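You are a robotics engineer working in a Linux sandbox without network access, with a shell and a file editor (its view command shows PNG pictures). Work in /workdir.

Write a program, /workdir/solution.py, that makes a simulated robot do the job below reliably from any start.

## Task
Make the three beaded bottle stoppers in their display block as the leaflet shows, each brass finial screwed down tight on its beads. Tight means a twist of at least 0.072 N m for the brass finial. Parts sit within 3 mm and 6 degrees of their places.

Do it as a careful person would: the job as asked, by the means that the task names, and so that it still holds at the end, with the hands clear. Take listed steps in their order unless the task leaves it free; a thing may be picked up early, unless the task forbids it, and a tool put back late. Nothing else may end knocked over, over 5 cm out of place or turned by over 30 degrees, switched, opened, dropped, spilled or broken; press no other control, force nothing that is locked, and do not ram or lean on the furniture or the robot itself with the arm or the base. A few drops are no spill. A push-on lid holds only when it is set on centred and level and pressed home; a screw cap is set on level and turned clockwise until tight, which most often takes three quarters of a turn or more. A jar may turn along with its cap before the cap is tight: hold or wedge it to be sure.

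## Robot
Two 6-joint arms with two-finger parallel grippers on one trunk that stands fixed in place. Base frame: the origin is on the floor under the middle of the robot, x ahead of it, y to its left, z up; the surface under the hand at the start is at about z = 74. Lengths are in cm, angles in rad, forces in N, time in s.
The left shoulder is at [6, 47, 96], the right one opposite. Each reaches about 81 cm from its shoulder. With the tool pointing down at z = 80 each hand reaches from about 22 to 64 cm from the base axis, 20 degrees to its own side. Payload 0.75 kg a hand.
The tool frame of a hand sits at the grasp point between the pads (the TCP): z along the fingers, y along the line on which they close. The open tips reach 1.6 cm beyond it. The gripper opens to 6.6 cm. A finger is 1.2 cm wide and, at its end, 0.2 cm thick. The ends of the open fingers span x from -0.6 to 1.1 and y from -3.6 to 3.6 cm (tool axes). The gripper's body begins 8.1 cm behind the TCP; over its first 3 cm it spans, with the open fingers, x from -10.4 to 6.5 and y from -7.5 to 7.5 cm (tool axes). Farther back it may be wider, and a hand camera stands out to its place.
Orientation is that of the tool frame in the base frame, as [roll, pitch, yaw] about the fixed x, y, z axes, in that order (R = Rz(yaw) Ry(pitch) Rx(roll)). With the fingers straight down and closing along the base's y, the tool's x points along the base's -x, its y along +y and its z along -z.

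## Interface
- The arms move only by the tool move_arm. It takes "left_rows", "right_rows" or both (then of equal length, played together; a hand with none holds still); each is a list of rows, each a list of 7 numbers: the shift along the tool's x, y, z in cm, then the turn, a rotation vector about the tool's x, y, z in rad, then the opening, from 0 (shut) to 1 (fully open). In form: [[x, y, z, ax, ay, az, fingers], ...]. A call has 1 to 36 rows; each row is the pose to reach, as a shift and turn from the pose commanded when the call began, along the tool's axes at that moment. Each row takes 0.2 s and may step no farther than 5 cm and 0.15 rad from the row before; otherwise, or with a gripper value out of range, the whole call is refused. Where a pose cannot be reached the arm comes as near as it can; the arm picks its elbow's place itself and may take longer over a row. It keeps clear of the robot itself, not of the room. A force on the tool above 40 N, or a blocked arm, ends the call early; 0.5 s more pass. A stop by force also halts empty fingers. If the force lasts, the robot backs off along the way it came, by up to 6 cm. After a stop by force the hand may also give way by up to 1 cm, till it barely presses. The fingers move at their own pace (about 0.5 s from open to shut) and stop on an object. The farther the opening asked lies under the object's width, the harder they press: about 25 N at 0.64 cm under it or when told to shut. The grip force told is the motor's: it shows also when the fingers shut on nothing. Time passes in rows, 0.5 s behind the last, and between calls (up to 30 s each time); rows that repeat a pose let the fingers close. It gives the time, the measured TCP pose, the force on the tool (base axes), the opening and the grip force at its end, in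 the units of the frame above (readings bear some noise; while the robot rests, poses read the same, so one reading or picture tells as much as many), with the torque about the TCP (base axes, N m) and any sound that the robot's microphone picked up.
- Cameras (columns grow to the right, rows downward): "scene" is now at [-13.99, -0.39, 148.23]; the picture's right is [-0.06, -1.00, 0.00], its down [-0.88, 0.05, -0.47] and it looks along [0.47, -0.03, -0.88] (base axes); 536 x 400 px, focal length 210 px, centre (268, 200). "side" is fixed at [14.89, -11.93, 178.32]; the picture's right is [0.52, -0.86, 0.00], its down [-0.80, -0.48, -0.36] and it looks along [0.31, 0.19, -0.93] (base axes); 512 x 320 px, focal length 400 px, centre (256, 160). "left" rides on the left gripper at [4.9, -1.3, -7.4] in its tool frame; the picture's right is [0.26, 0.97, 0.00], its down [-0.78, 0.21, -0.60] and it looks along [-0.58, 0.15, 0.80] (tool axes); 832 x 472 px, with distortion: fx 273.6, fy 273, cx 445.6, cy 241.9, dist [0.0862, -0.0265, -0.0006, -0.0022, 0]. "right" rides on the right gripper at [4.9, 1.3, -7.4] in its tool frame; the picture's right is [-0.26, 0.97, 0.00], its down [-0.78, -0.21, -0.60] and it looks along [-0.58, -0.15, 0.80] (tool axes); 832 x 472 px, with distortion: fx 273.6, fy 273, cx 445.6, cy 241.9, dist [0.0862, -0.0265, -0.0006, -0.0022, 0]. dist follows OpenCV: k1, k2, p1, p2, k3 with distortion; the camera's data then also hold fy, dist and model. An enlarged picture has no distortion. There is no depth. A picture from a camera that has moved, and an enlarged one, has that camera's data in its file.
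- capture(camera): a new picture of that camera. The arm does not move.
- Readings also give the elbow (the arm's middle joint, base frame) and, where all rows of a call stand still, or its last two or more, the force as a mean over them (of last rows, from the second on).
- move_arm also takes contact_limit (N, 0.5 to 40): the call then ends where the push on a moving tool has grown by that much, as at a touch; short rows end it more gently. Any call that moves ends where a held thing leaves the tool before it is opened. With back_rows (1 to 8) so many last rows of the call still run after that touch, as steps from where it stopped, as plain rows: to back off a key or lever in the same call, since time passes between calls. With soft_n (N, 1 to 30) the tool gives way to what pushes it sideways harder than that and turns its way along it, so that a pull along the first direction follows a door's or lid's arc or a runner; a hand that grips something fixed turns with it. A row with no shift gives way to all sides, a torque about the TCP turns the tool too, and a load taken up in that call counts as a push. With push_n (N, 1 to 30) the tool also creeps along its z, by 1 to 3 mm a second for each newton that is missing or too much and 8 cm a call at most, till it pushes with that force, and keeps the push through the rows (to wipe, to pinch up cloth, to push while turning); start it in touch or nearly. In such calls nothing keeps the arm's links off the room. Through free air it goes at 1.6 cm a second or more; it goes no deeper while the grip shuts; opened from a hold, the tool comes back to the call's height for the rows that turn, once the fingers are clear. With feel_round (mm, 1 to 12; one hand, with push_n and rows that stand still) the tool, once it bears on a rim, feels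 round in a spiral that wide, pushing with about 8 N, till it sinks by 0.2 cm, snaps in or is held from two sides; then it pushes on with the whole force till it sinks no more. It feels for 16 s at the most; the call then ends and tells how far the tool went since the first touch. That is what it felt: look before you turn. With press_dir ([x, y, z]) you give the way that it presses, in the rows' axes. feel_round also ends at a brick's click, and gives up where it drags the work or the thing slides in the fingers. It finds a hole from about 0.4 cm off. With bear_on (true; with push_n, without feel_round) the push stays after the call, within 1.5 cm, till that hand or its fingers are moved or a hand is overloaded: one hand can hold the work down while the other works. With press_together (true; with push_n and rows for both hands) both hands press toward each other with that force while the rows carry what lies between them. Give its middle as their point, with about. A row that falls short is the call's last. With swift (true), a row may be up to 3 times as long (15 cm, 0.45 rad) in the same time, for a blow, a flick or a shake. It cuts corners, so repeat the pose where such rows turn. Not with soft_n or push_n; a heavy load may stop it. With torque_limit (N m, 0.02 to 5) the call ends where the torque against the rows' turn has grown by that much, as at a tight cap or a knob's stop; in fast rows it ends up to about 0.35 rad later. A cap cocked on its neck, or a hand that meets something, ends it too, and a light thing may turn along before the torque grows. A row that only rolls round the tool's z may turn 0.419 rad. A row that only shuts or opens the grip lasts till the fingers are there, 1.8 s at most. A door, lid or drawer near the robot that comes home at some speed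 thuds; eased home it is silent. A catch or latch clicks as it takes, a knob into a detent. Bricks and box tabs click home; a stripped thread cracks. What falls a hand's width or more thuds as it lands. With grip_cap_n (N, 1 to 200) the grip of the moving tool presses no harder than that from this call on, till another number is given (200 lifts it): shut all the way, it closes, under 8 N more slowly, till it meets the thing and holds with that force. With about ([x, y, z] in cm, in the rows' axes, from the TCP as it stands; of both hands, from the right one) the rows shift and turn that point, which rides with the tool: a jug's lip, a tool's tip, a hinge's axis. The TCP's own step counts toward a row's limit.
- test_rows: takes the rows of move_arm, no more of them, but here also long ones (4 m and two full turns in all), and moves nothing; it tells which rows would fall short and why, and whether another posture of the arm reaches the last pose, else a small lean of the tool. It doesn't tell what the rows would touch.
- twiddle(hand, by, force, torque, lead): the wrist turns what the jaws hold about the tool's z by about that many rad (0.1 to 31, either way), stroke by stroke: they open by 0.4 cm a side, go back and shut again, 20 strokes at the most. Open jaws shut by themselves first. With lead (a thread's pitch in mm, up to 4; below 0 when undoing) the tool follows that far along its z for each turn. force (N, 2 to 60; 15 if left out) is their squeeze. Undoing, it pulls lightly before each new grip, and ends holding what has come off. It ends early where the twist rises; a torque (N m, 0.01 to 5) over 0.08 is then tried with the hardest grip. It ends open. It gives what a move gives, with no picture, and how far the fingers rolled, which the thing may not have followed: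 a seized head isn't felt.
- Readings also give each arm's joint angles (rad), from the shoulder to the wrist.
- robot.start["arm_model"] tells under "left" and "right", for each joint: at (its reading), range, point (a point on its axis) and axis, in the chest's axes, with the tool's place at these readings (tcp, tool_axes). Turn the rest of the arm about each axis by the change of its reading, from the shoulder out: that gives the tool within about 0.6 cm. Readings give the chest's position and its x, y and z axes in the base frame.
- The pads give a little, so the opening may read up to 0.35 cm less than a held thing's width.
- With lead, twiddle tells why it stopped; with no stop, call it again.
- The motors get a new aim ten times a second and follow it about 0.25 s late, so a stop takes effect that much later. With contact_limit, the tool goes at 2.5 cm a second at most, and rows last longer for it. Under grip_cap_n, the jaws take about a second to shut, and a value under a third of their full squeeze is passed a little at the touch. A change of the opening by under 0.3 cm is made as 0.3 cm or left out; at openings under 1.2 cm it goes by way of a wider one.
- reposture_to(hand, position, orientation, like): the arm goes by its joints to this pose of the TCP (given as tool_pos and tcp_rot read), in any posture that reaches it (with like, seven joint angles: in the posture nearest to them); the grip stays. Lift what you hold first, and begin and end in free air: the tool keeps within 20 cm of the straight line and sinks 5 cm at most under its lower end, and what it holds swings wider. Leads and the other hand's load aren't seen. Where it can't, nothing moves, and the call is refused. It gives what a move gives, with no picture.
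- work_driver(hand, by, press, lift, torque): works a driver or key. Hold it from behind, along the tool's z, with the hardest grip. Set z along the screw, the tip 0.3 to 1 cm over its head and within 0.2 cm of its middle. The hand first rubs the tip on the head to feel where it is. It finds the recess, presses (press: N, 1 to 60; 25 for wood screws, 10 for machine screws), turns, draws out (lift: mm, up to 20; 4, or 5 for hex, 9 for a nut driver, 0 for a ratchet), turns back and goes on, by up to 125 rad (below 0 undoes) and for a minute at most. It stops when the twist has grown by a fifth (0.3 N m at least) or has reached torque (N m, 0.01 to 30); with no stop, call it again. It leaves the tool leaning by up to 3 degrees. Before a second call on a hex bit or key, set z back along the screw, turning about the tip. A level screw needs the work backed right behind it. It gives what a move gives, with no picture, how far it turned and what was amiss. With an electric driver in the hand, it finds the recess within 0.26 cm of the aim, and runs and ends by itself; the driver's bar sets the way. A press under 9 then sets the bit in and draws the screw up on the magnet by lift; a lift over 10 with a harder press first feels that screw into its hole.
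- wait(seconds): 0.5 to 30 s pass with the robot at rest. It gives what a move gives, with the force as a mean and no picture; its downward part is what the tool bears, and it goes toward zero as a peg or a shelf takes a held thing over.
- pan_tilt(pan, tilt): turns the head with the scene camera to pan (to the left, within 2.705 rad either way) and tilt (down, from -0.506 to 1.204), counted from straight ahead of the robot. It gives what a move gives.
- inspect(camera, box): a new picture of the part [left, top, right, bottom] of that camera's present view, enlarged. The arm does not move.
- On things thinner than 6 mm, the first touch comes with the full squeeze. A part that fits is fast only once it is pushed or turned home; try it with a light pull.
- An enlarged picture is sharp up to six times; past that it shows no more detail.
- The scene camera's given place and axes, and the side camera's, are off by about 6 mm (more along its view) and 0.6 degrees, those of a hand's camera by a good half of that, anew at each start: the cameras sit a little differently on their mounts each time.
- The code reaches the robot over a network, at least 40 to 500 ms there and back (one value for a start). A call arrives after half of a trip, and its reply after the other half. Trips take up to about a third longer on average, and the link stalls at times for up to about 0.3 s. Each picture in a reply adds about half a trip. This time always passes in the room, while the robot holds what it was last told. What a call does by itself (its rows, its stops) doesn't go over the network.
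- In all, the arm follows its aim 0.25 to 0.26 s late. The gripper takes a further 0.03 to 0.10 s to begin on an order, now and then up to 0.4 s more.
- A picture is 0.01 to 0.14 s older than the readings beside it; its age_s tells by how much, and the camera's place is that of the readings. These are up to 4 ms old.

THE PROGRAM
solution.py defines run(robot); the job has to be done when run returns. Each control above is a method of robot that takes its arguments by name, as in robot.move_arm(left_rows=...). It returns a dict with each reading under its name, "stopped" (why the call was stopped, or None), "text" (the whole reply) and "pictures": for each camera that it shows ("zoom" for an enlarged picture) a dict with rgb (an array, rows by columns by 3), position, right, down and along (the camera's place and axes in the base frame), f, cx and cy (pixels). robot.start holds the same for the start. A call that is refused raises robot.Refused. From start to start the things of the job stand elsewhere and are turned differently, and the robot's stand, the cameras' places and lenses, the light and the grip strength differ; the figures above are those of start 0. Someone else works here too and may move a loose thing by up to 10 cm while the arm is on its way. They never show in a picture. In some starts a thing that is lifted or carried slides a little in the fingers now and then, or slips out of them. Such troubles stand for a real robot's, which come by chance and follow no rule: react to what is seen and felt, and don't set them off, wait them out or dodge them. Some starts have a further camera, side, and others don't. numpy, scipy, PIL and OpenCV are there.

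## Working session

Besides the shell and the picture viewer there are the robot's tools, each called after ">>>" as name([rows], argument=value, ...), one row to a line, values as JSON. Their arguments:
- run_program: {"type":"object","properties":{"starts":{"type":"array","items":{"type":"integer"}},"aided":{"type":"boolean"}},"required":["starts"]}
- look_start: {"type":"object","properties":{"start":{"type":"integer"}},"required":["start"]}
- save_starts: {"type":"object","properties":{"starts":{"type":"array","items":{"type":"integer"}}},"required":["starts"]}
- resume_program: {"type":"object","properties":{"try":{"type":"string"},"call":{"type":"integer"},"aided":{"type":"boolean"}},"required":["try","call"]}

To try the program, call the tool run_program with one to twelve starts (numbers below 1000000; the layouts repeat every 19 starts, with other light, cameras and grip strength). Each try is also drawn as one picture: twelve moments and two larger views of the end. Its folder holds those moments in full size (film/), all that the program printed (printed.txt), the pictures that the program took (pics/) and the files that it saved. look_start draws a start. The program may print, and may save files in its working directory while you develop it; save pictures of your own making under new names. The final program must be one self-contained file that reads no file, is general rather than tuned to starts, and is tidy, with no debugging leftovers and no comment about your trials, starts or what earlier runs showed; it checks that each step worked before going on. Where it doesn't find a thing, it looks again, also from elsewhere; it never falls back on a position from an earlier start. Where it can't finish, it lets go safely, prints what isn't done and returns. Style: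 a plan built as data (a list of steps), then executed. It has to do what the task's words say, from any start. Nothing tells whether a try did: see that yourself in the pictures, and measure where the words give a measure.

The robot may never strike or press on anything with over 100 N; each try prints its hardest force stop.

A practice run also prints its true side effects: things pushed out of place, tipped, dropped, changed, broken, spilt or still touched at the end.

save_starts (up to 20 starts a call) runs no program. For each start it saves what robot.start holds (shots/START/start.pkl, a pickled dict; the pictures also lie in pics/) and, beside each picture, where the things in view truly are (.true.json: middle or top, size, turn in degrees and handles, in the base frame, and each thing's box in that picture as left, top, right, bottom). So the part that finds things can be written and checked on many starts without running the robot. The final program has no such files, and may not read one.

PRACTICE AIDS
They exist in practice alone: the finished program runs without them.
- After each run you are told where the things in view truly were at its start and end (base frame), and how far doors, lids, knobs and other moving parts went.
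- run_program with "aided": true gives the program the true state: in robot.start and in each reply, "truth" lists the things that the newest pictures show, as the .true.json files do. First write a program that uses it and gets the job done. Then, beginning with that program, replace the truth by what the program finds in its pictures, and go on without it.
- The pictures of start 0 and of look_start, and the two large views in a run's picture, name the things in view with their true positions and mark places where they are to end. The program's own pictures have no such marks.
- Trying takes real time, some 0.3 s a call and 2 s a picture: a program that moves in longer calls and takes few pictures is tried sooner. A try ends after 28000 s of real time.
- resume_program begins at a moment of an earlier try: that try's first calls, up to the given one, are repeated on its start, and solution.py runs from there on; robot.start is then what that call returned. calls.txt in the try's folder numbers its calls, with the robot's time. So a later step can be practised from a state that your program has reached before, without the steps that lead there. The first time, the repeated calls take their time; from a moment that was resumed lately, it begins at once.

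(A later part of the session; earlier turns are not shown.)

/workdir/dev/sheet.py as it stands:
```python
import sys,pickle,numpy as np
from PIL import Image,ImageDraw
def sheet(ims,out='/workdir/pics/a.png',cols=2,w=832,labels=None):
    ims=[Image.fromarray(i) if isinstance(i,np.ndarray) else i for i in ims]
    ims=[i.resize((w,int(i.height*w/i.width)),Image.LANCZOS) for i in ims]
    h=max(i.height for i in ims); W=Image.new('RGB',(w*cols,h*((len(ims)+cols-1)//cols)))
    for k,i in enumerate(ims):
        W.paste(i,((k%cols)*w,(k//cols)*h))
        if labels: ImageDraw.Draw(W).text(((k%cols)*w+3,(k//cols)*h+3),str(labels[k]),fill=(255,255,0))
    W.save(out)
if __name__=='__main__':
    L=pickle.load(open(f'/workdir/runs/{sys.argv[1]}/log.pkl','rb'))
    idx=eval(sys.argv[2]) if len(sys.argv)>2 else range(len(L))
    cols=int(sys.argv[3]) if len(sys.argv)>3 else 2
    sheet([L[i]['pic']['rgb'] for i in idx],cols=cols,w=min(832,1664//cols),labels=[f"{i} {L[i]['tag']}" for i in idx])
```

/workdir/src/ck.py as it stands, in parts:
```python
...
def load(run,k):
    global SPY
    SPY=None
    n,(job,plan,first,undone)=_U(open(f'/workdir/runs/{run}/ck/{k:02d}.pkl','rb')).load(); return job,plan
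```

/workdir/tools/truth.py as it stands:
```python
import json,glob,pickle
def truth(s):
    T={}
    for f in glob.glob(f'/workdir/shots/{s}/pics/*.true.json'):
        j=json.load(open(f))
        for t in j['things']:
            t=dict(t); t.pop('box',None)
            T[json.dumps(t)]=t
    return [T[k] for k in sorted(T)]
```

```bash
cd /workdir/src; python3 t33.py 036_start59 036_start61 036_start69 | cut -c1-1500
```

```text
## 036_start59
172  275.3 ==== STEP 6 screw down the brass finial (middle stopper) cpu 70
[45 g0.46 f10/10 n33 s0] [45 g0.43 f23/25 n52 s1] [45 g0.42 f0/-2 n96 s1] [45 g0.40 f-0/0 n137 s1] [45 g0.40 f0/0 n178 s1] [45 g0.38 f-0/0 n223 s1] [45 g0.36 f-0/0 n267 s1] [45 g0.35 f1/1 n311 s1] [45 g0.36 f-1/0 n355 s1] [45 g0.36 f0/0 n400 s1] [45 g0.34 f-0/0 n445 s1] [45 g0.32 f-0/-1 n491 s1] [45 g0.32 f0/1 n535 s1] [45 g0.30 f1/0 n580 s1] [45 g0.29 f-0/0 n626 s1] [45 g0.28 f-1/-1 n671 s1] [45 g0.28 f2/2 n714 s1] [45 g0.29 f-2/-2 n762 s1] [45 g0.27 f0/1 n806 s1] [45 g0.27 f0/0 n850 s1] [45 g0.25 f-0/-1 n896 s1] [45 g0.25 f-0/0 n941 s1] [45 g0.24 f1/2 n985 s1] [45 g0.22 f-0/-1 n1031 s1] [45 g0.22 f-0/-1 n1077 s1] [45 g0.21 f-1/0 n1121 s1] [45 g0.21 f1/1 n1166 s1] [45 g0.20 f-1/-1 n1211 s1] [45 g0.18 f-0/0 n1256 s1] [45 g0.17 f2/2 n1300 s1] [45 g0.17 f-0/-1 n1346 s1] [45 g0.16 f-1/0 n1391 s1] [45 g0.15 f1/0 n1435 s1] [45 g0.13 f0/0 n1480 s1] [45 g0.13 f0/1 n1524 s1] [45 g0.13 f-1/-1 n1570 s1] [45 g0.14 f1/1 n1614 s1] [45 g0.13 f-2/-2 n1661 s1] [45 g0.10 f2/2 n1705 s1] [45 g0.08 f-1/0 n1750 s1] [45 g0.07 f-1/-1 n1796 s1] [45 g0.07 f1/1 n1840 s1] [45 g0.08 f20/20 n1864 s2] [45 g0.08 f2/3 n1906 s2] [45 g0.07 f1/1 n1949 s2] [45 g0.05 f-1/-1 n1996 s2] [45 g0.05 f-2/-2 n2043 s2] [45 g0.04 f0/1 n2087 s2] [45 g0.04 f3/3 n2129 s2] [45 g0.03 f-1/-2 n2175 s2]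 [45 g0.03 f3/3 n2217 s2] [45 g0.04 f20/19 n2243 s3] [45 g0.04 f2/2 n2286 s3] [45 g0.02 f3/4 n2327 s3] [45 g0.02 f8/8 n2363 s3] [45 g0.01 f14/13 n2395 s4] {front 156 -56 124 g0.02 f-0/0 n2395 [56.9, -4.0, 87.0] stem yaw -174.0} {fr
   holds 0.03 0.03 0.03 0.0 -0.01 -0.01 -0.01 -0.01 -0.01 -0.01 -0.01 -0.01 -0.01 -0.01 -0.01 -0.01 -0.01 -0.01 -0.01 -0.01 -0.01 -0.01 -0.01 -0.01 -0.01 -0.01 -0.01 -0.01 -0.01 -0.01 -0.01 -0.01 -0.01 -0.01 -0.01 -0.01 -0.01 -0.01 -0.01 -0.01 -0.01 -0.01 0.0 -0.01 0.0 0.0 -0.01 -0.01 -0.01 0.0 -0.01 0.03 -0.01 0.0 -0.01 -0.01 0.03 0.03
688 1059.1 ==== STEP 12 screw down the brass finial (left stopper) cpu 135
[45 g0.47 f5/5 n40 s0] [45 g0.48 f12/12 n74 s0] [45 g0.48 f13/13 n107 s0] [45 g0.46 f22/22 n130 s1] [45 g0.47 f-0/5 n170 s1] [45 g0.46 f2/-2 n216 s1] [45 g0.44 f1/1 n261 s1] [45 g0.42 f0/0 n306 s1] [45 g0.42 f-1/0 n351 s1] [45 g0.42 f3/-1 n396 s1] [45 g0.41 f-0/0 n441 s1] [45 g0.41 f0/0 n487 s1] [45 g0.40 f-0/1 n531 s1] [45 g0.40 f1/0 n576 s1] [45 g0.39 f-1/0 n621 s1] [45 g0.38 f-3/-4 n670 s1] [45 g0.37 f1/3 n713 s1] [45 g0.35 f3/1 n756 s1] [45 g0.35 f-1/-1 n802 s1] [45 g0.35 f1/2 n845 s1] [45 g0.34 f-1/-2 n892 s1] [45 g0.32 f-1/0 n937 s1] [45 g0.31 f2/2 n980 s1] [45 g0.30 f-0/0 n1025 s1] [45 g0.29 f-1/-1 n1071 s1] [45 g0.29 f0/-1 n1116 s1] [45 g0.28 f0/2 n1159 s1] [45 g0.27 f1/0 n1204 s1] [45 g0.28 f1/1 n1248 s1] [45 g0.27 f0/1 n1292 s1] [45 g0.25 f-1/-1 n1338 s1] [45 g0.23 f-1/-1 n1384 s1] [45 g0.21 f-2/-2 n1431 s1] [45 g0.19 f-1/1 n1476 s1] [45 g0.18 f1/-1 n1522 s1] [45 g0.18 f1/1 n1565 s1] [45 g0.17 f0/0 n1610 s1] [45 g0.17 f-1/-1 n1656 s1] [45 g0.16 f2/2 n1699 s1] [45 g0.15 f-0/0 n1744 s1] [45 g0.15 f0/1 n1788 s1] [45 g0.14 f1/0 n1833 s1] [45 g0.13 f-6/-2 n1880 s1] [45 g0.13 f5/0 n1925 s1] [45 g0.12 f0/1 n1969 s1] [45 g0.12 f-2/-2 n2016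 s1] [45 g0.12 f1/0 n2061 s1] [45 g0.09 f1/1 n2105 s1] [45 g0.09 f2/2 n2147 s1] [45 g0.10 f47/45 n2147 s2] [45 g0.11 f23/25 n2163 s3] [45 g0.09 f20/19 n2167 s4] [45 g0.09 f-2/-2 n2204 s4] [45 g0.09 f28/27 n2209 s5] [45 g0.10 f18/19 n2208 s6] {front 49 109 19 g0.09 f-0/0 n2208 [57.3, 3.0, 87.0] stem yaw 78.0} {front 30 90 0 g0.11 f-0/0 n220
   holds -0.04 -0.04 -0.04 -0.04 -0.04 -0.04 -0.04 -0.04 -0.04 -0.04 -0.04 -0.04 -0.04 -0.04 -0.04 -0.04 -0.04 -0.04 -0.04 -0.04 -0.04 -0.04 -0.04 -0.04 -0.04 -0.04 -0.04 -0.04 -0.04 -0.04 -0.04 -0.04 -0.04 -0.04 -0.04 -0.04 -0.04 -0.04 -0.04 -0.04 -0.04 -0.04 -0.04 -0.04 -0.04 -0.04 -0.04 -0.04 -0.04 -0.04 -0.04 -0.04 0.0 -0.03 -0.04 -0.04
1173 1748.3 ==== STEP 18 screw down the brass finial (right stopper) cpu 189
[105 g0.43 f41/41 n65 s1] [105 g0.40 f-8/-8 n174 s1] [105 g0.38 f-1/-1 n278 s1] [105 g0.36 f1/1 n387 s1] [105 g0.33 f0/0 n489 s1] [105 g0.32 f-1/-1 n594 s1] [105 g0.30 f0/1 n705 s1] [105 g0.29 f-1/-1 n806 s1] [105 g0.27 f1/1 n910 s1] [105 g0.23 f1/0 n1021 s1] [105 g0.21 f-0/0 n1120 s1] [105 g0.20 f-2/-1 n1226 s1] [105 g0.22 f3/2 n1335 s1] [105 g0.18 f-3/-2 n1439 s1] [105 g0.16 f1/0 n1544 s1] [105 g0.16 f3/4 n1649 s1] [105 g0.15 f-3/-4 n1755 s1] [105 g0.14 f1/1 n1861 s1] [105 g0.10 f-1/-1 n1969 s1] [105 g0.06 f-0/0 n2070 s1] [105 g0.05 f29/29 n2125 s2] [45 g0.05 f40/41 n2132 s3] [45 g0.06 f42/41 n2136 s4] [45 g0.05 f4/4 n2185 s4] [45 g0.07 f23/23 n2205 s5] [45 g0.08 f-1/0 n2252 s5] {front 32 122 122 g0.08 f-0/0 n2252 [57.0, -11.1, 87.0] stem yaw 122.0} {front -74 17 17 g0.06 f0/0 n2252 [57.0, -11.0, 87.0] stem yaw 16.0} {front -91 -1 -1 g0.09 f0/0 n2252 [57.1, -11.1, 87.0] stem yaw 0.0}
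   holds -0.05 -0.05 -0.02 -0.03 -0.05 -0.02 -0.03 -0.03 -0.02 -0.05 -0.05 -0.02 -0.05 -0.03 -0.02 -0.05 -0.02 0.0 -0.06 -0.02 -0.02 -0.02 -0.05 -0.05 -0.06 -0.06 -0.02 -0.06
## 036_start61
172  271.2 ==== STEP 6 screw down the brass finial (middle stopper) cpu 80
[105 g0.46 f8/7 n96 s0] [105 g0.45 f25/25 n177 s1] [105 g0.43 f-4/-4 n288 s1] [105 g0.41 f-2/-2 n392 s1] [105 g0.38 f0/0 n500 s1] [105 g0.36 f-0/0 n607 s1] [105 g0.35 f-0/0 n710 s1] [105 g0.34 f3/3 n817 s1] [105 g0.32 f-1/-1 n923 s1] [105 g0.30 f0/0 n1026 s1] [105 g0.28 f-0/0 n1135 s1] [105 g0.24 f-0/0 n1239 s1] [105 g0.24 f1/1 n1341 s1] [105 g0.22 f-2/-1 n1452 s1] [105 g0.20 f-1/-1 n1556 s1] [105 g0.18 f-0/-1 n1662 s1] [105 g0.16 f-1/0 n1771 s1] [105 g0.14 f-1/-1 n1874 s1] [105 g0.11 f-3/-3 n1983 s1] [105 g0.08 f-2/-2 n2093 s1] [105 g0.06 f22/83 n2107 s2] [45 g0.05 f21/22 n2131 s3] [45 g0.06 f4/4 n2178 s3] [45 g0.06 f17/17 n2208 s4] [45 g0.04 f0/0 n2255 s4] [45 g0.04 f3/3 n2294 s4] {front 72 159 159 g0.04 f-1/0 n2294 [51.9, -4.1, 87.0] stem yaw 162.0} {front -33 53 53 g0.07 f-0/0 n2294 [52.0, -4.1, 87.0] stem yaw 56.0} {front -87 0 0 g0.08 f1/0 n2294 [51.9, -4.1, 87.0] stem yaw 3.0}
   holds 0.05 0.07 0.0 0.05 0.07 0.0 0.05 0.07 0.0 0.07 0.05 0.0 0.07 0.05 0.02 0.07 0.02 0.02 0.07 0.02 0.02 0.05 0.05 0.02 0.0 0.0 0.07 0.07
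446  750.0 ==== STEP 12 screw down the brass finial (left stopper) cpu 119
[105 g0.49 f16/15 n91 s1] [105 g0.48 f-6/-5 n198 s1] [105 g0.47 f-2/-3 n304 s1] [105 g0.45 f1/2 n409 s1] [105 g0.41 f-2/-2 n513 s1] [105 g0.41 f-0/0 n616 s1] [105 g0.39 f1/1 n721 s1] [105 g0.36 f-0/0 n825 s1] [105 g0.35 f-0/0 n929 s1] [105 g0.34 f1/1 n1034 s1] [105 g0.32 f-1/-1 n1140 s1] [105 g0.30 f-0/-1 n1244 s1] [105 g0.28 f2/2 n1349 s1] [105 g0.25 f-1/-1 n1455 s1] [105 g0.22 f-1/-1 n1558 s1] [105 g0.21 f2/1 n1664 s1] [105 g0.18 f-1/0 n1769 s1] [105 g0.15 f-1/-1 n1872 s1] [105 g0.13 f1/1 n1978 s1] [105 g0.11 f-0/0 n2083 s1] [105 g0.10 f47/47 n2126 s2] [45 g0.10 f20/21 n2127 s3] [45 g0.09 f12/12 n2133 s3] [45 g0.08 f-2/-2 n2179 s3] [45 g0.08 f7/6 n2179 s3] [45 g0.09 f17/17 n2179 s4] [45 g0.09 f2/3 n2204 s4] {front -174 -176 94 g0.08 f0/0 n2204 [52.1, 3.0, 87.0] stem yaw 156.0} {front 92 91 1 g0.08 f-0/0 n2203 [52.1, 3.0, 87.0] stem yaw 62.0}
   holds -0.03 -0.03 0.02 0.0 -0.03 0.02 0.0 -0.05 0.0 0.0 -0.05 0.0 0.0 -0.05 0.0 0.0 -0.05 0.0 0.02 -0.05 0.0 0.02 -0.05 0.02 0.02 0.0 -0.05 -0.03
706 1204.0 ==== STEP 18 screw down the brass finial (right stopper) cpu 155
[105 g0.44 f7/7 n98 s0] [105 g0.41 f17/16 n188 s1] [105 g0.39 f-2/-2 n295 s1] [105 g0.37 f0/-1 n400 s1] [105 g0.36 f-2/0 n508 s1] [105 g0.33 f2/-1 n613 s1] [105 g0.30 f-3/-1 n717 s1] [105 g0.29 f2/2 n824 s1] [105 g0.27 f-1/-1 n929 s1] [105 g0.26 f-0/0 n1032 s1] [105 g0.26 f1/0 n1141 s1] [105 g0.23 f2/1 n1242 s1] [105 g0.23 f-2/0 n1345 s1] [105 g0.22 f2/1 n1454 s1] [105 g0.21 f-1/-1 n1557 s1] [105 g0.19 f1/-1 n1661 s1] [105 g0.16 f1/1 n1769 s1] [105 g0.13 f-1/-1 n1873 s1] [105 g0.12 f-2/0 n1976 s1] [105 g0.10 f5/4 n2081 s1] [105 g0.07 f12/73 n2106 s1] [105 g0.05 f19/78 n2121 s2] [45 g0.09 f17/17 n2122 s3] [45 g0.10 f35/12 n2153 s4] [45 g0.10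 f37/0 n2197 s5] [45 g0.11 f24/23 n2197 s6] {front -74 -9 81 g0.12 f0/0 n2197 [52.0, -11.1, 87.0] stem yaw 77.0} {front -154 -90 0 g0.10 f0/0 n2196 [52.0, -11.2, 87.0] stem yaw -5.0}
   holds 0.03 0.03 -0.02 0.05 0.03 -0.02 0.05 0.03 -0.02 0.05 0.03 0.0 0.05 0.03 -0.02 0.05 0.03 -0.02 0.05 0.03 -0.02 0.03 0.03 -0.02 -0.02 -0.02 -0.02
## 036_start69
224  399.1 ==== STEP 6 screw down the brass finial (middle stopper) cpu 107
[105 g0.48 f27/86 n29 s1] [105 g0.47 f-4/-4 n131 s1] [105 g0.45 f-1/-1 n238 s1] [105 g0.45 f1/1 n345 s1] [105 g0.44 f-0/0 n437 s1] [105 g0.41 f1/0 n536 s1] [105 g0.38 f-1/-1 n643 s1] [105 g0.36 f0/1 n751 s1] [105 g0.33 f-0/-1 n844 s1] [105 g0.30 f-1/0 n943 s1] [105 g0.32 f2/1 n1050 s1] [105 g0.34 f-2/-2 n1157 s1] [105 g0.33 f-3/-2 n1256 s1] [105 g0.33 f-2/-2 n1361 s1] [105 g0.32 f-1/-1 n1471 s1] [105 g0.29 f-4/-4 n1576 s1] [105 g0.26 f-6/-6 n1683 s1] [105 g0.23 f1/1 n1790 s1] [105 g0.17 f-5/-5 n1899 s1] [105 g0.14 f1/1 n1998 s1] [105 g0.12 f10/9 n2096 s1] [105 g0.09 f33/34 n2170 s2] [45 g0.13 f3/3 n2213 s2] [45 g0.13 f2/2 n2258 s2] [45 g0.12 f5/5 n2299 s2] [45 g0.12 f13/13 n2333 s3] [45 g0.10 f2/3 n2376 s3] [45 g0.11 f-3/-3 n2394 s3] [45 g0.14 f-3/-3 n2394 s3] [45 g0.14 f1/1 n2393 s3] {front 13 101 101 g0.14 f-0/0 n2393 [52.2, 21.0, 87.0] stem yaw 103.0} {front 89 177 -3 g0.07 f0/0 n2393 [52.1, 21.0, 87.0] stem yaw 0.0}
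   holds 0.0 0.08 0.08 0.04 0.08 0.08 0.08 0.0 0.08 0.08 0.08 0.04 0.08 0.08 0.08 0.04 0.08 0.08 0.04 0.08 0.08 0.16 0.08 0.08 0.08 0.08 0.08 0.04 0.04 0.08 0.04 0.08

502  925.9 TROUBLE put on the teal cube (left stopper) the teal cube won't go down
 
546  991.5 TROUBLE put on the teal cube (left stopper) the teal cube won't go down
 
598 1069.6 TROUBLE put on the teal cube (left stopper) the teal cube won't go down

   holds 
685 1215.8 ==== STEP 12 screw down the brass finial (left stopper) cpu 210
[105 g0.43 f35/34 n72 s1] [105 g0.43 f-1/-1 n173 s1] [105 g0.40 f1/1 n281 s1] [105 g0.39 f-0/-1 n387 s1] [105 g0.37 f0/1 n475 s1] [105 g0.34 f-1/-1 n567 s1] [105 g0.32 f-0/0 n664 s1] [105 g0.32 f-0/0 n769 s1] [105 g0.30 f1/0 n879 s1] [105 g0.29 f0/1 n971 s1] [105 g0.30 f-2/-3 n1076 s1] [105 g0.27 f0/1 n1182 s1] [105 g0.29 f1/1 n1286 s1] [105 g0.26 f-2/-2 n1389 s1] [105 g0.25 f-1/-1 n1497 s1] [105 g0.25 f2/2 n1601 s1] [105 g0.21 f-2/-1 n1697 s1] [105 g0.18 f-0/-1 n1798 s1] [105 g0.18 f6/7 n1898 s1] [105 g0.16 f0/0 n2003 s1] [105 g0.15 f-3/-2 n2102 s1] [105 g0.14 f46/46 n2161 s2] [45 g0.08 f30/30 n2168 s3] [45 g0.06 f15/15 n2198 s4] [45 g0.05 f1/1 n2231 s4] [45 g0.04 f1/1 n2278 s4] [45 g0.05 f0/0 n2277 s4] {front -150 -150 120 g0.05 f0/0 n2277 [52.6, 27.9, 87.0] stem yaw 120.0} {front 89 89 -1 g0.04 f-0/0 n2278 [52.5, 28.0, 87.0] stem yaw 0.0}
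   holds -0.04 0.0 0.0 -0.04 0.0 0.0 0.0 0.0 -0.04 0.0 0.0 0.0 -0.04 0.0 0.0 -0.04 0.0 0.0 0.0 -0.04 0.0 0.0 0.04 -0.04 0.04 0.0 0.04 0.0
979 1751.0 ==== STEP 18 screw down the brass finial (right stopper) cpu 256
[105 g0.46 f22/23 n79 s1] [105 g0.45 f-6/-6 n176 s1] [105 g0.42 f-5/-5 n271 s1] [105 g0.39 f-1/-1 n362 s1] [105 g0.38 f-0/0 n452 s1] [105 g0.36 f0/0 n542 s1] [105 g0.35 f-1/-1 n633 s1] [105 g0.34 f0/1 n722 s1] [105 g0.34 f0/0 n812 s1] [105 g0.32 f6/6 n908 s1] [105 g0.30 f-4/-3 n1020 s1] [105 g0.29 f-3/-4 n1128 s1] [105 g0.29 f-0/0 n1226 s1] [105 g0.28 f3/3 n1328 s1] [105 g0.25 f-1/-1 n1436 s1] [105 g0.25 f2/3 n1536 s1] [105 g0.26 f-4/-4 n1645 s1] [105 g0.25 f4/3 n1749 s1] [105 g0.25 f4/5 n1846 s1] [105 g0.20 f-5/-6 n1958 s1] [105 g0.20 f6/6 n2059 s1] [105 g0.20 f38/37 n2119 s2] [45 g0.12 f7/7 n2156 s2] [45 g0.09 f21/21 n2182 s3] [45 g0.06 f2/2 n2228 s3] [45 g0.05 f6/6 n2271 s3] [45 g0.05 f10/10 n2307 s3] [45 g0.04 f2/2 n2349 s3] {front -126 -157 23 g0.03 f-0/0 n2349 [52.6, 13.9, 87.0] stem yaw 144.0} {front 154 123 123 g0.08 f-0/0 n2349 [52.5, 14.0, 87.0] stem yaw 124.0} {front -88 -118 62 g0.07 f-0/0 n2348 [52.5, 13.9, 87.0] stem yaw 2.0} {front 152 121 121 g0.07 f0/0 n2348 [52.5, 14.0, 87.0] stem yaw -58.0} {front -147 -178 2 g0.03 f-0/0 n2348 [52.5, 13.9, 87.0] stem yaw -177.0}
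   holds -0.08 0.0 0.0 0.0 0.0 0.0 0.0 0.0 0.0 0.0 0.0 -0.04 0.0 0.0 -0.04 0.0 0.0 -0.04 0.0 0.0 -0.04 0.0 0.04 0.08 0.0 0.0 -0.04 -0.04 0.08 0.0 0.0 0.04
```

View /workdir/runs/036_start69/film.png

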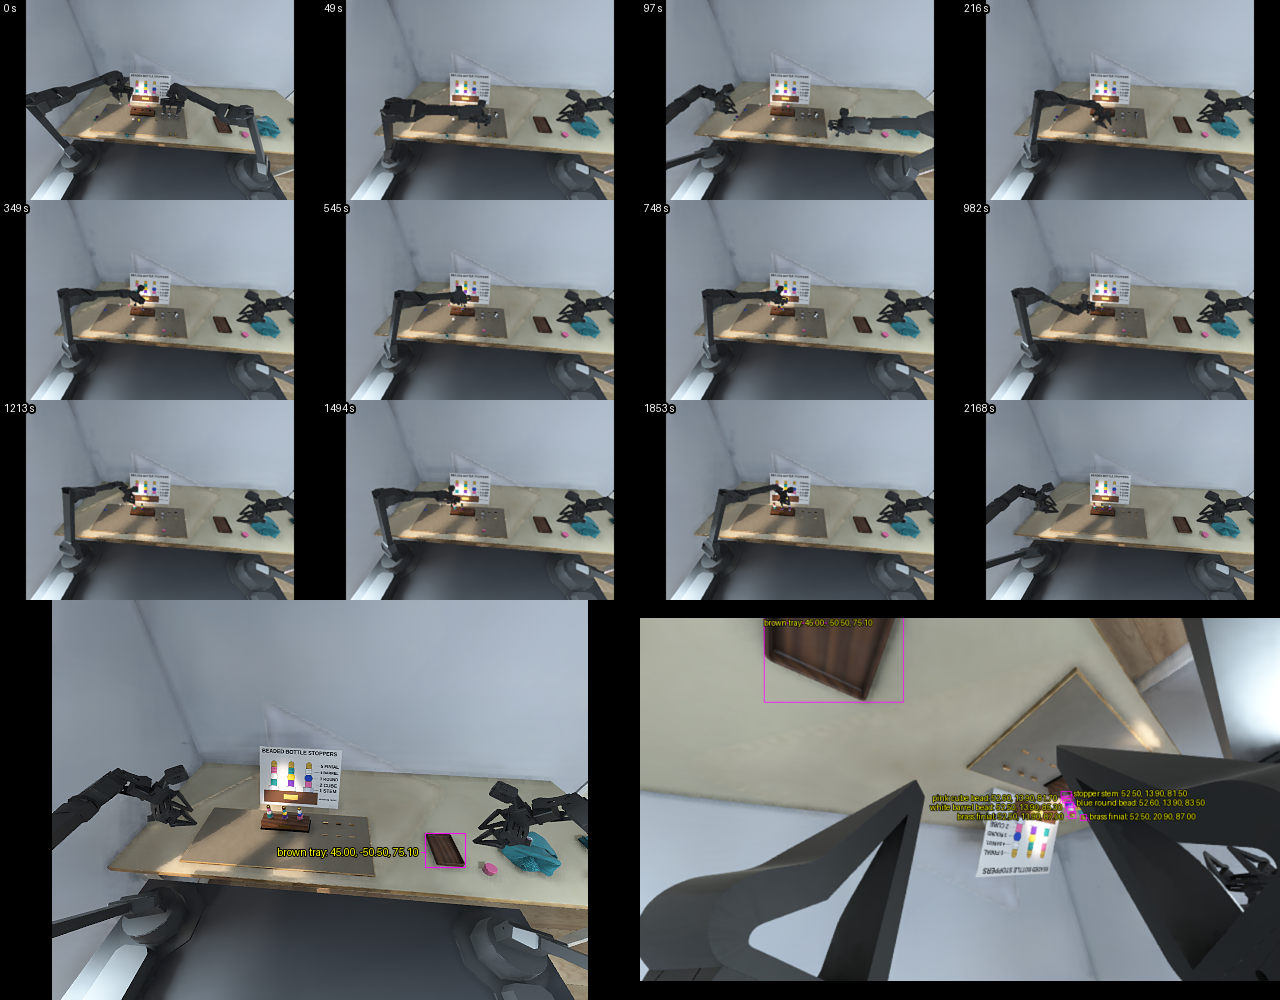

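```bash
cd /workdir/runs; grep -n -A22 "STEP 14" 036_start57/log.txt | cut -c1-220; echo; grep -A16 "STEP 15" 036_start58/log.txt | cut -c1-220; echo;  grep -A14 "STEP 4" 036_start66/log.txt | cut -c1-220; cat /workdir/src/ck.py /workdir/src/dv.py | head -80
```

```text
722: 722 1187.7 ==== STEP 14 put on the pink cube (right stopper) cpu 146
723- 722 1187.7 way pink cube L(-142,-15) >(-30,75)
724- 725 1199.5 examine pink cube [(0.72, 'pink cube')] [27.5  13.7  74.65] [-0.01 -0.03 -0.19] [0.75 0.66 0.  ]
725- 725 1199.5 way pink cube L(-139,-15) >(-30,75)
726- 726 1203.1    !! ["left hand out of reach, approached as far as the arm can: row 4 (row 4: the arm would meet the robot's body; short by 0.4 cm and 0.0 rad)"]
727- 727 1203.9    !! ["left hand out of reach, approached as far as the arm can: row 1 (row 1: the arm would meet the robot's body; short by 0.6 cm and 0.017 rad)"]
728- 728 1204.8    !! ["left hand out of reach, approached as far as the arm can: row 1 (row 1: the arm would meet the robot's body; short by 0.4 cm and 0.0 rad)"]
729- 729 1205.6    !! ["left hand out of reach, approached as far as the arm can: row 1 (row 1: the arm would meet the robot's body; short by 0.5 cm and 0.0 rad)"]
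730- 729 1205.6 TROUBLE put on the pink cube (right stopper) the left hand does not get to its place
731- 731 1208.4 way pink cube L(-139,-15) >(-30,75)
732- 733 1210.9 examine pink cube [(0.72, 'pink cube')] [27.51 13.7  74.7 ] [0.01 0.   0.05] [0.76 0.65 0.  ]
733- 733 1210.9 way pink cube L(-139,-20) >(-30,70)
734- 734 1213.9    !! ["left hand out of reach, approached as far as the arm can: row 3 (row 3: the arm would meet the robot's body; short by 0.3 cm and 0.0 rad)"]
735- 736 1215.7    !! ["left hand out of reach, approached as far as the arm can: row 1 (row 1: the arm would meet the robot's body; short by 0.4 cm and 0.0 rad)"]
736- 737 1216.7 TROUBLE put on the pink cube (right stopper) the left hand does not get to its place
737- 739 1219.7 way pink cube L(-139,-20) >(-30,70)
738- 741 1222.0 examine pink cube [(0.73, 'pink cube')] [27.51 13.7  74.45] [ 0.   -0.01 -0.25] [-0.76 -0.65  0.  ]
739- 741 1222.0 way pink cube L(-139,-15) >(-30,75)
740- 745 1228.3 TROUBLE put on the pink cube (right stopper) the left hand does not get to its place
741- 747 1231.3 way pink cube L(-139,-15) >(-30,75)
742- 749 1233.2 examine pink cube [(0.72, 'pink cube')] [27.49 13.72 74.74] [-0.02  0.03  0.29] [0.76 0.65 0.  ]
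743- 749 1233.2 way pink cube L(-140,-15) >(-30,75)
744- 753 1240.5 TROUBLE put on the pink cube (right stopper) the left hand does not get to its place

 675 1374.9 ==== STEP 15 put on the blue round (right stopper) cpu 193
 675 1374.9 way blue round L(-132,-30) >(-30,28)
 676 1385.7    !! ["left hand out of reach, approached as far as the arm can: row 28 (row 28: the arm would meet the robot's body; short by 1.9 cm and 0.07 rad)"]
 677 1385.7 examine blue round [(0.59, 'blue round')] [27.77 53.54 75.07] [-0.12 -0.03  0.05] [0.34 0.91 0.23]
 677 1385.7 way blue round L(70,-10) >(-30,67)
 680 1397.9 examine blue round [(0.52, 'blue round')] [27.84 53.51 74.86] [ 0.07 -0.03 -0.22] [ 0.93 -0.33  0.17]
 680 1397.9 way blue round L(-20,-10) >(-30,70)
 682 1405.4 examine blue round [(0.54, 'blue round')] [27.89 53.53 74.91] [0.05 0.02 0.06] [ 0.91 -0.06  0.4 ]
 682 1405.4 way blue round L(-4,-5) >(-15,61)
 686 1413.1 TROUBLE put on the blue round (right stopper) the left hand does not get to its place
 686 1413.1 way blue round L(-4,-5) >(15,61)
 688 1415.6 examine blue round [(0.5, 'blue round')] [27.95 53.54 74.85] [ 0.06  0.01 -0.07] [0. 0. 1.]
 688 1415.6 way blue round L(60,30) >(-15,30)
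 689 1420.8    !! ["left hand out of reach, approached as far as the arm can: row 10 (row 10: the arm can't take that pose from this posture; short by 0.7 cm and 0.14 rad)"]
 689 1420.8 TROUBLE put on the blue round (right stopper) reposture_to was refused: it found no way there; nothing moved
 689 1420.8 way blue round L(60,30) >(-15,30)
 690 1422.8 TROUBLE put on the blue round (right stopper) reposture_to was refused: it found no way there; nothing moved

 137  217.0 ==== STEP 4 put on the teal barrel (middle stopper) cpu 68
 137  217.0 way teal barrel L(-45,35) >(-45,35)
 139  226.3    !! ["left hand out of reach, approached as far as the arm can: row 12 (row 12: the arm would meet the robot's body; short by 0.7 cm and 0.017 rad)"]
 140  226.3 examine teal barrel [(0.33, 'teal cube'), (0.76, 'teal barrel')] [26.76 22.68 75.97] [ 0.   -0.1  -0.07] [0. 0. 1.]
 140  226.3 way teal barrel L(-45,35) >(-45,35)
 141  227.9    !! ["left hand out of reach, approached as far as the arm can: row 1 (row 1: the arm would meet the robot's body; short by 0.7 cm and 0.017 rad)"]
 144  230.8 TROUBLE put on the teal barrel (middle stopper) the left hand does not get to its place
 144  230.8 way teal barrel L(-45,40) >(-60,40)
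 146  232.8 examine teal barrel [(0.23, 'teal cube'), (0.78, 'teal barrel')] [26.92 22.79 75.97] [ 0.16  0.11 -0.  ] [0. 0. 1.]
 146  232.8 way teal barrel L(-45,35) >(-45,35)
 150  238.7 TROUBLE put on the teal barrel (middle stopper) the left hand does not get to its place
 150  238.7 way teal barrel L(-45,40) >(-75,40)
 152  240.5 examine teal barrel [(0.3, 'teal cube'), (0.79, 'teal barrel')] [26.91 22.79 75.97] [-0.01 -0.    0.  ] [0. 0. 1.]
 152  240.5 way teal barrel L(-45,35) >(-45,35)
 156  246.5 TROUBLE put on the teal barrel (middle stopper) the left hand does not get to its place
# load a checkpoint offline
import glob,os,sys
os.chdir('/tmp')
for f in sorted(glob.glob('/workdir/src/[a-j]_*.py'))+['/workdir/src/spy.py','/workdir/src/dv.py']: exec(compile(open(f).read(),f,'exec'))
def load(run,k):
    global SPY
    SPY=None
    n,(job,plan,first,undone)=_U(open(f'/workdir/runs/{run}/ck/{k:02d}.pkl','rb')).load(); return job,plan
# dev helpers
import pickle,time,sys,glob,os
sys.path.insert(0,'/workdir/dev'); sys.path.insert(0,'/workdir/tools')
from sheet import sheet
from truth import truth
np.set_printoptions(precision=2,suppress=True,linewidth=200)
def tpose(t):
    h=(t['yaw']+90)*DEG
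    R=about(2,h)@about(1,t['tilt']*DEG)@about(2,np.pi/2)
    return Pose(np.array(t['centre'],float),R)
def shape_of(name):
    for s in (CUBE,ROUND,BARREL,FINIAL,STEM,BLOCK,BOARD):
        if s.name in name: return s
def draw(view,things,screens=(),img=None,col=(255,0,0),count=400,r=1):
    img=view.rgb.copy() if img is None else img
    P,U,N=outline(things,view,view.screens+list(screens),count)
    for u in U: cv2.circle(img,(int(round(u[0]*16)),int(round(u[1]*16))),int(r*16),col,-1,cv2.LINE_AA,4)
    return img
def old_views(run,s):
    st=pickle.load(open(f'/workdir/shots/{s}/start.pkl','rb'))
    K={h:Kinematics(st['arm_model'][h],np.array(st['chest position'])) for h in HANDS}
    old=pickle.load(open(f'/workdir/dev/cal{s}.pkl','rb'))
    for h in HANDS: K[h].errors=old[h]*np.r_[K[h].signs,np.ones(10)]
    V=[]
    for l in pickle.load(open(f'/workdir/runs/{run}/log.pkl','rb')):
        h=l['cam']
        if h not in HANDS: V.append(None); continue
        v=View(l['pic'],h); r=l['read']; v.tag=l.get('tag'); v.read=r
        T=Pose(np.array(r[h+'_tool_pos']),Rotation.from_euler('xyz',r[h+'_tcp_rot']).as_matrix())
        v.joints=K[h].solve(T,K[h].joints_of(r[h+'_joint angles']),-.1)
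        v.pose=K[h].true_camera(v.joints,v.told); v.tool=K[h].tool(v.joints+K[h].bend(v.joints))
        v.fingers=fingers_of(v.pose.inverse()@v.tool,r[h+'_opening']); V.append(v)
    return V,K
_truth=truth
def truth(s):
    T=_truth(s%19)
    if not any('block' in t['name'] for t in T):
        st=[t for t in T if 'stem' in t['name']]
        T.append(dict(name='display block',centre=[st[0]['centre'][0]-.1,max(t['centre'][1] for t in st)+19,77.3],yaw=-90,tilt=0))
    return T
from PIL import Image
class Run:
    def __init__(s,name):
        s.dir=f'/workdir/runs/{name}'; d=pickle.load(open(s.dir+'/spy.pkl','rb')); s.log,s.events=d['log'],d['events']; s.start=s.log[0][2]
        s.K={h:Kinematics(s.start['arm_model'][h],np.array(s.start['chest position'])) for h in HANDS}
        s.ve={e[1]:e for e in s.events if e[0]=='view'}; s.off=d.get('offset',0)
        for e in s.ve.values(): s.K[e[2]].errors=e[4]
        s.seed=int(name.split('start')[1].split('_')[0])
        F=sorted([f for f in glob.glob(s.dir+'/pics/*.png') if not os.path.basename(f).startswith('000_')],key=lambda f:int(os.path.basename(f).split('_')[0]))
        N=[n for n,e in enumerate(s.log) if n and e[2]['pictures']]; s.files=dict(zip(N[::-1],F[::-1]))
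        if len(N)!=len(F): print('pictures',len(N),len(F))
    def view(s,n,final=True):
        _,_,h,q,err,op,tag=s.ve[n]; (key,p),=s.log[n][2]['pictures'].items()
        f=s.files[n]
        v=View(dict(p,rgb=np.array(Image.open(f).convert('RGB'))),h); v.joints,v.call,v.tag,v.opening=q,n,tag,op
        s.place(v,None if final else err); v.truth=s.log[n][2].get('truth'); return v
    def place(s,v,err=None):
        K=s.K[v.camera]; v.pose=K.true_camera(v.joints,v.told,err); v.tool=K.tool(v.joints+K.bend(v.joints,err)); v.fingers=fingers_of(v.pose.inverse()@v.tool,v.opening)
    def views(s,f): return [s.view(n) for n,e in s.ve.items() if f(e[6])]
def rest_pose(t):
    P=tpose(t); S=shape_of(t['name'])
    if S is STEM: P=Pose(P.p,P.R@about(2,np.pi/6))
    if S is BLOCK: P=Pose(P.p+2.1*UP)
    if S is BOARD: P=Pose(P.p+.1*UP)
    return S,P
def note(*a): print(*a)
```

```bash
cd /workdir; grep -l test_rows -r --include=*.py . | head; grep -h "test_rows" -r runs/*/calls.txt | head -3 | cut -c1-300; grep -rh "would meet" runs/*/printed.txt runs/*/log.txt | sed 's/.*(row [0-9]*: //; s/;.*//' | sort | uniq -c; python3 - <<'EOF'
import pickle
s=pickle.load(open('/workdir/shots/0/start.pkl','rb'))
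print(s['arm_model']['left'])
EOF
```

```text
./runs/003_start0/solution.py
8 5.4 s test_rows
     12 the arm would meet the robot's body
{'at': [0.70616, 0.11833, 0.0, 1.40028, -0.00035, 1.63764, 0.70337], 'range': [[-3.05433, 3.05433], [-1.81514, 1.22173], [0.0, 0.0], [0.03491, 3.10669], [-3.05433, 3.05433], [-1.8326, 2.19911], [-3.05433, 3.05433]], 'point': [[6.0, 47.0, -4.81], [6.0, 47.0, 0.0], [6.0, 47.0, 0.0], [13.19, 40.86, 29.09], [28.39, 27.9, 30.13], [35.99, 21.42, 30.65], [35.87, 21.52, 20.17]], 'axis': [[0.0, 0.0, -1.0], [0.649, 0.7608, 0.0], [0.0, 0.0, 0.0], [0.649, 0.7608, 0.0], [-0.7598, 0.6481, -0.052], [0.6489, 0.7608, 0.0004], [0.011, -0.0098, 0.9999]], 'slides': [False, False, False, False, False, False, False], 'tcp': [35.78, 21.62, 10.68], 'tool_axes': [[-0.9999, 0.002, 0.0102], [0.0021, 1.0, 0.0098], [-0.0102, 0.0098, -0.9999]]}
```

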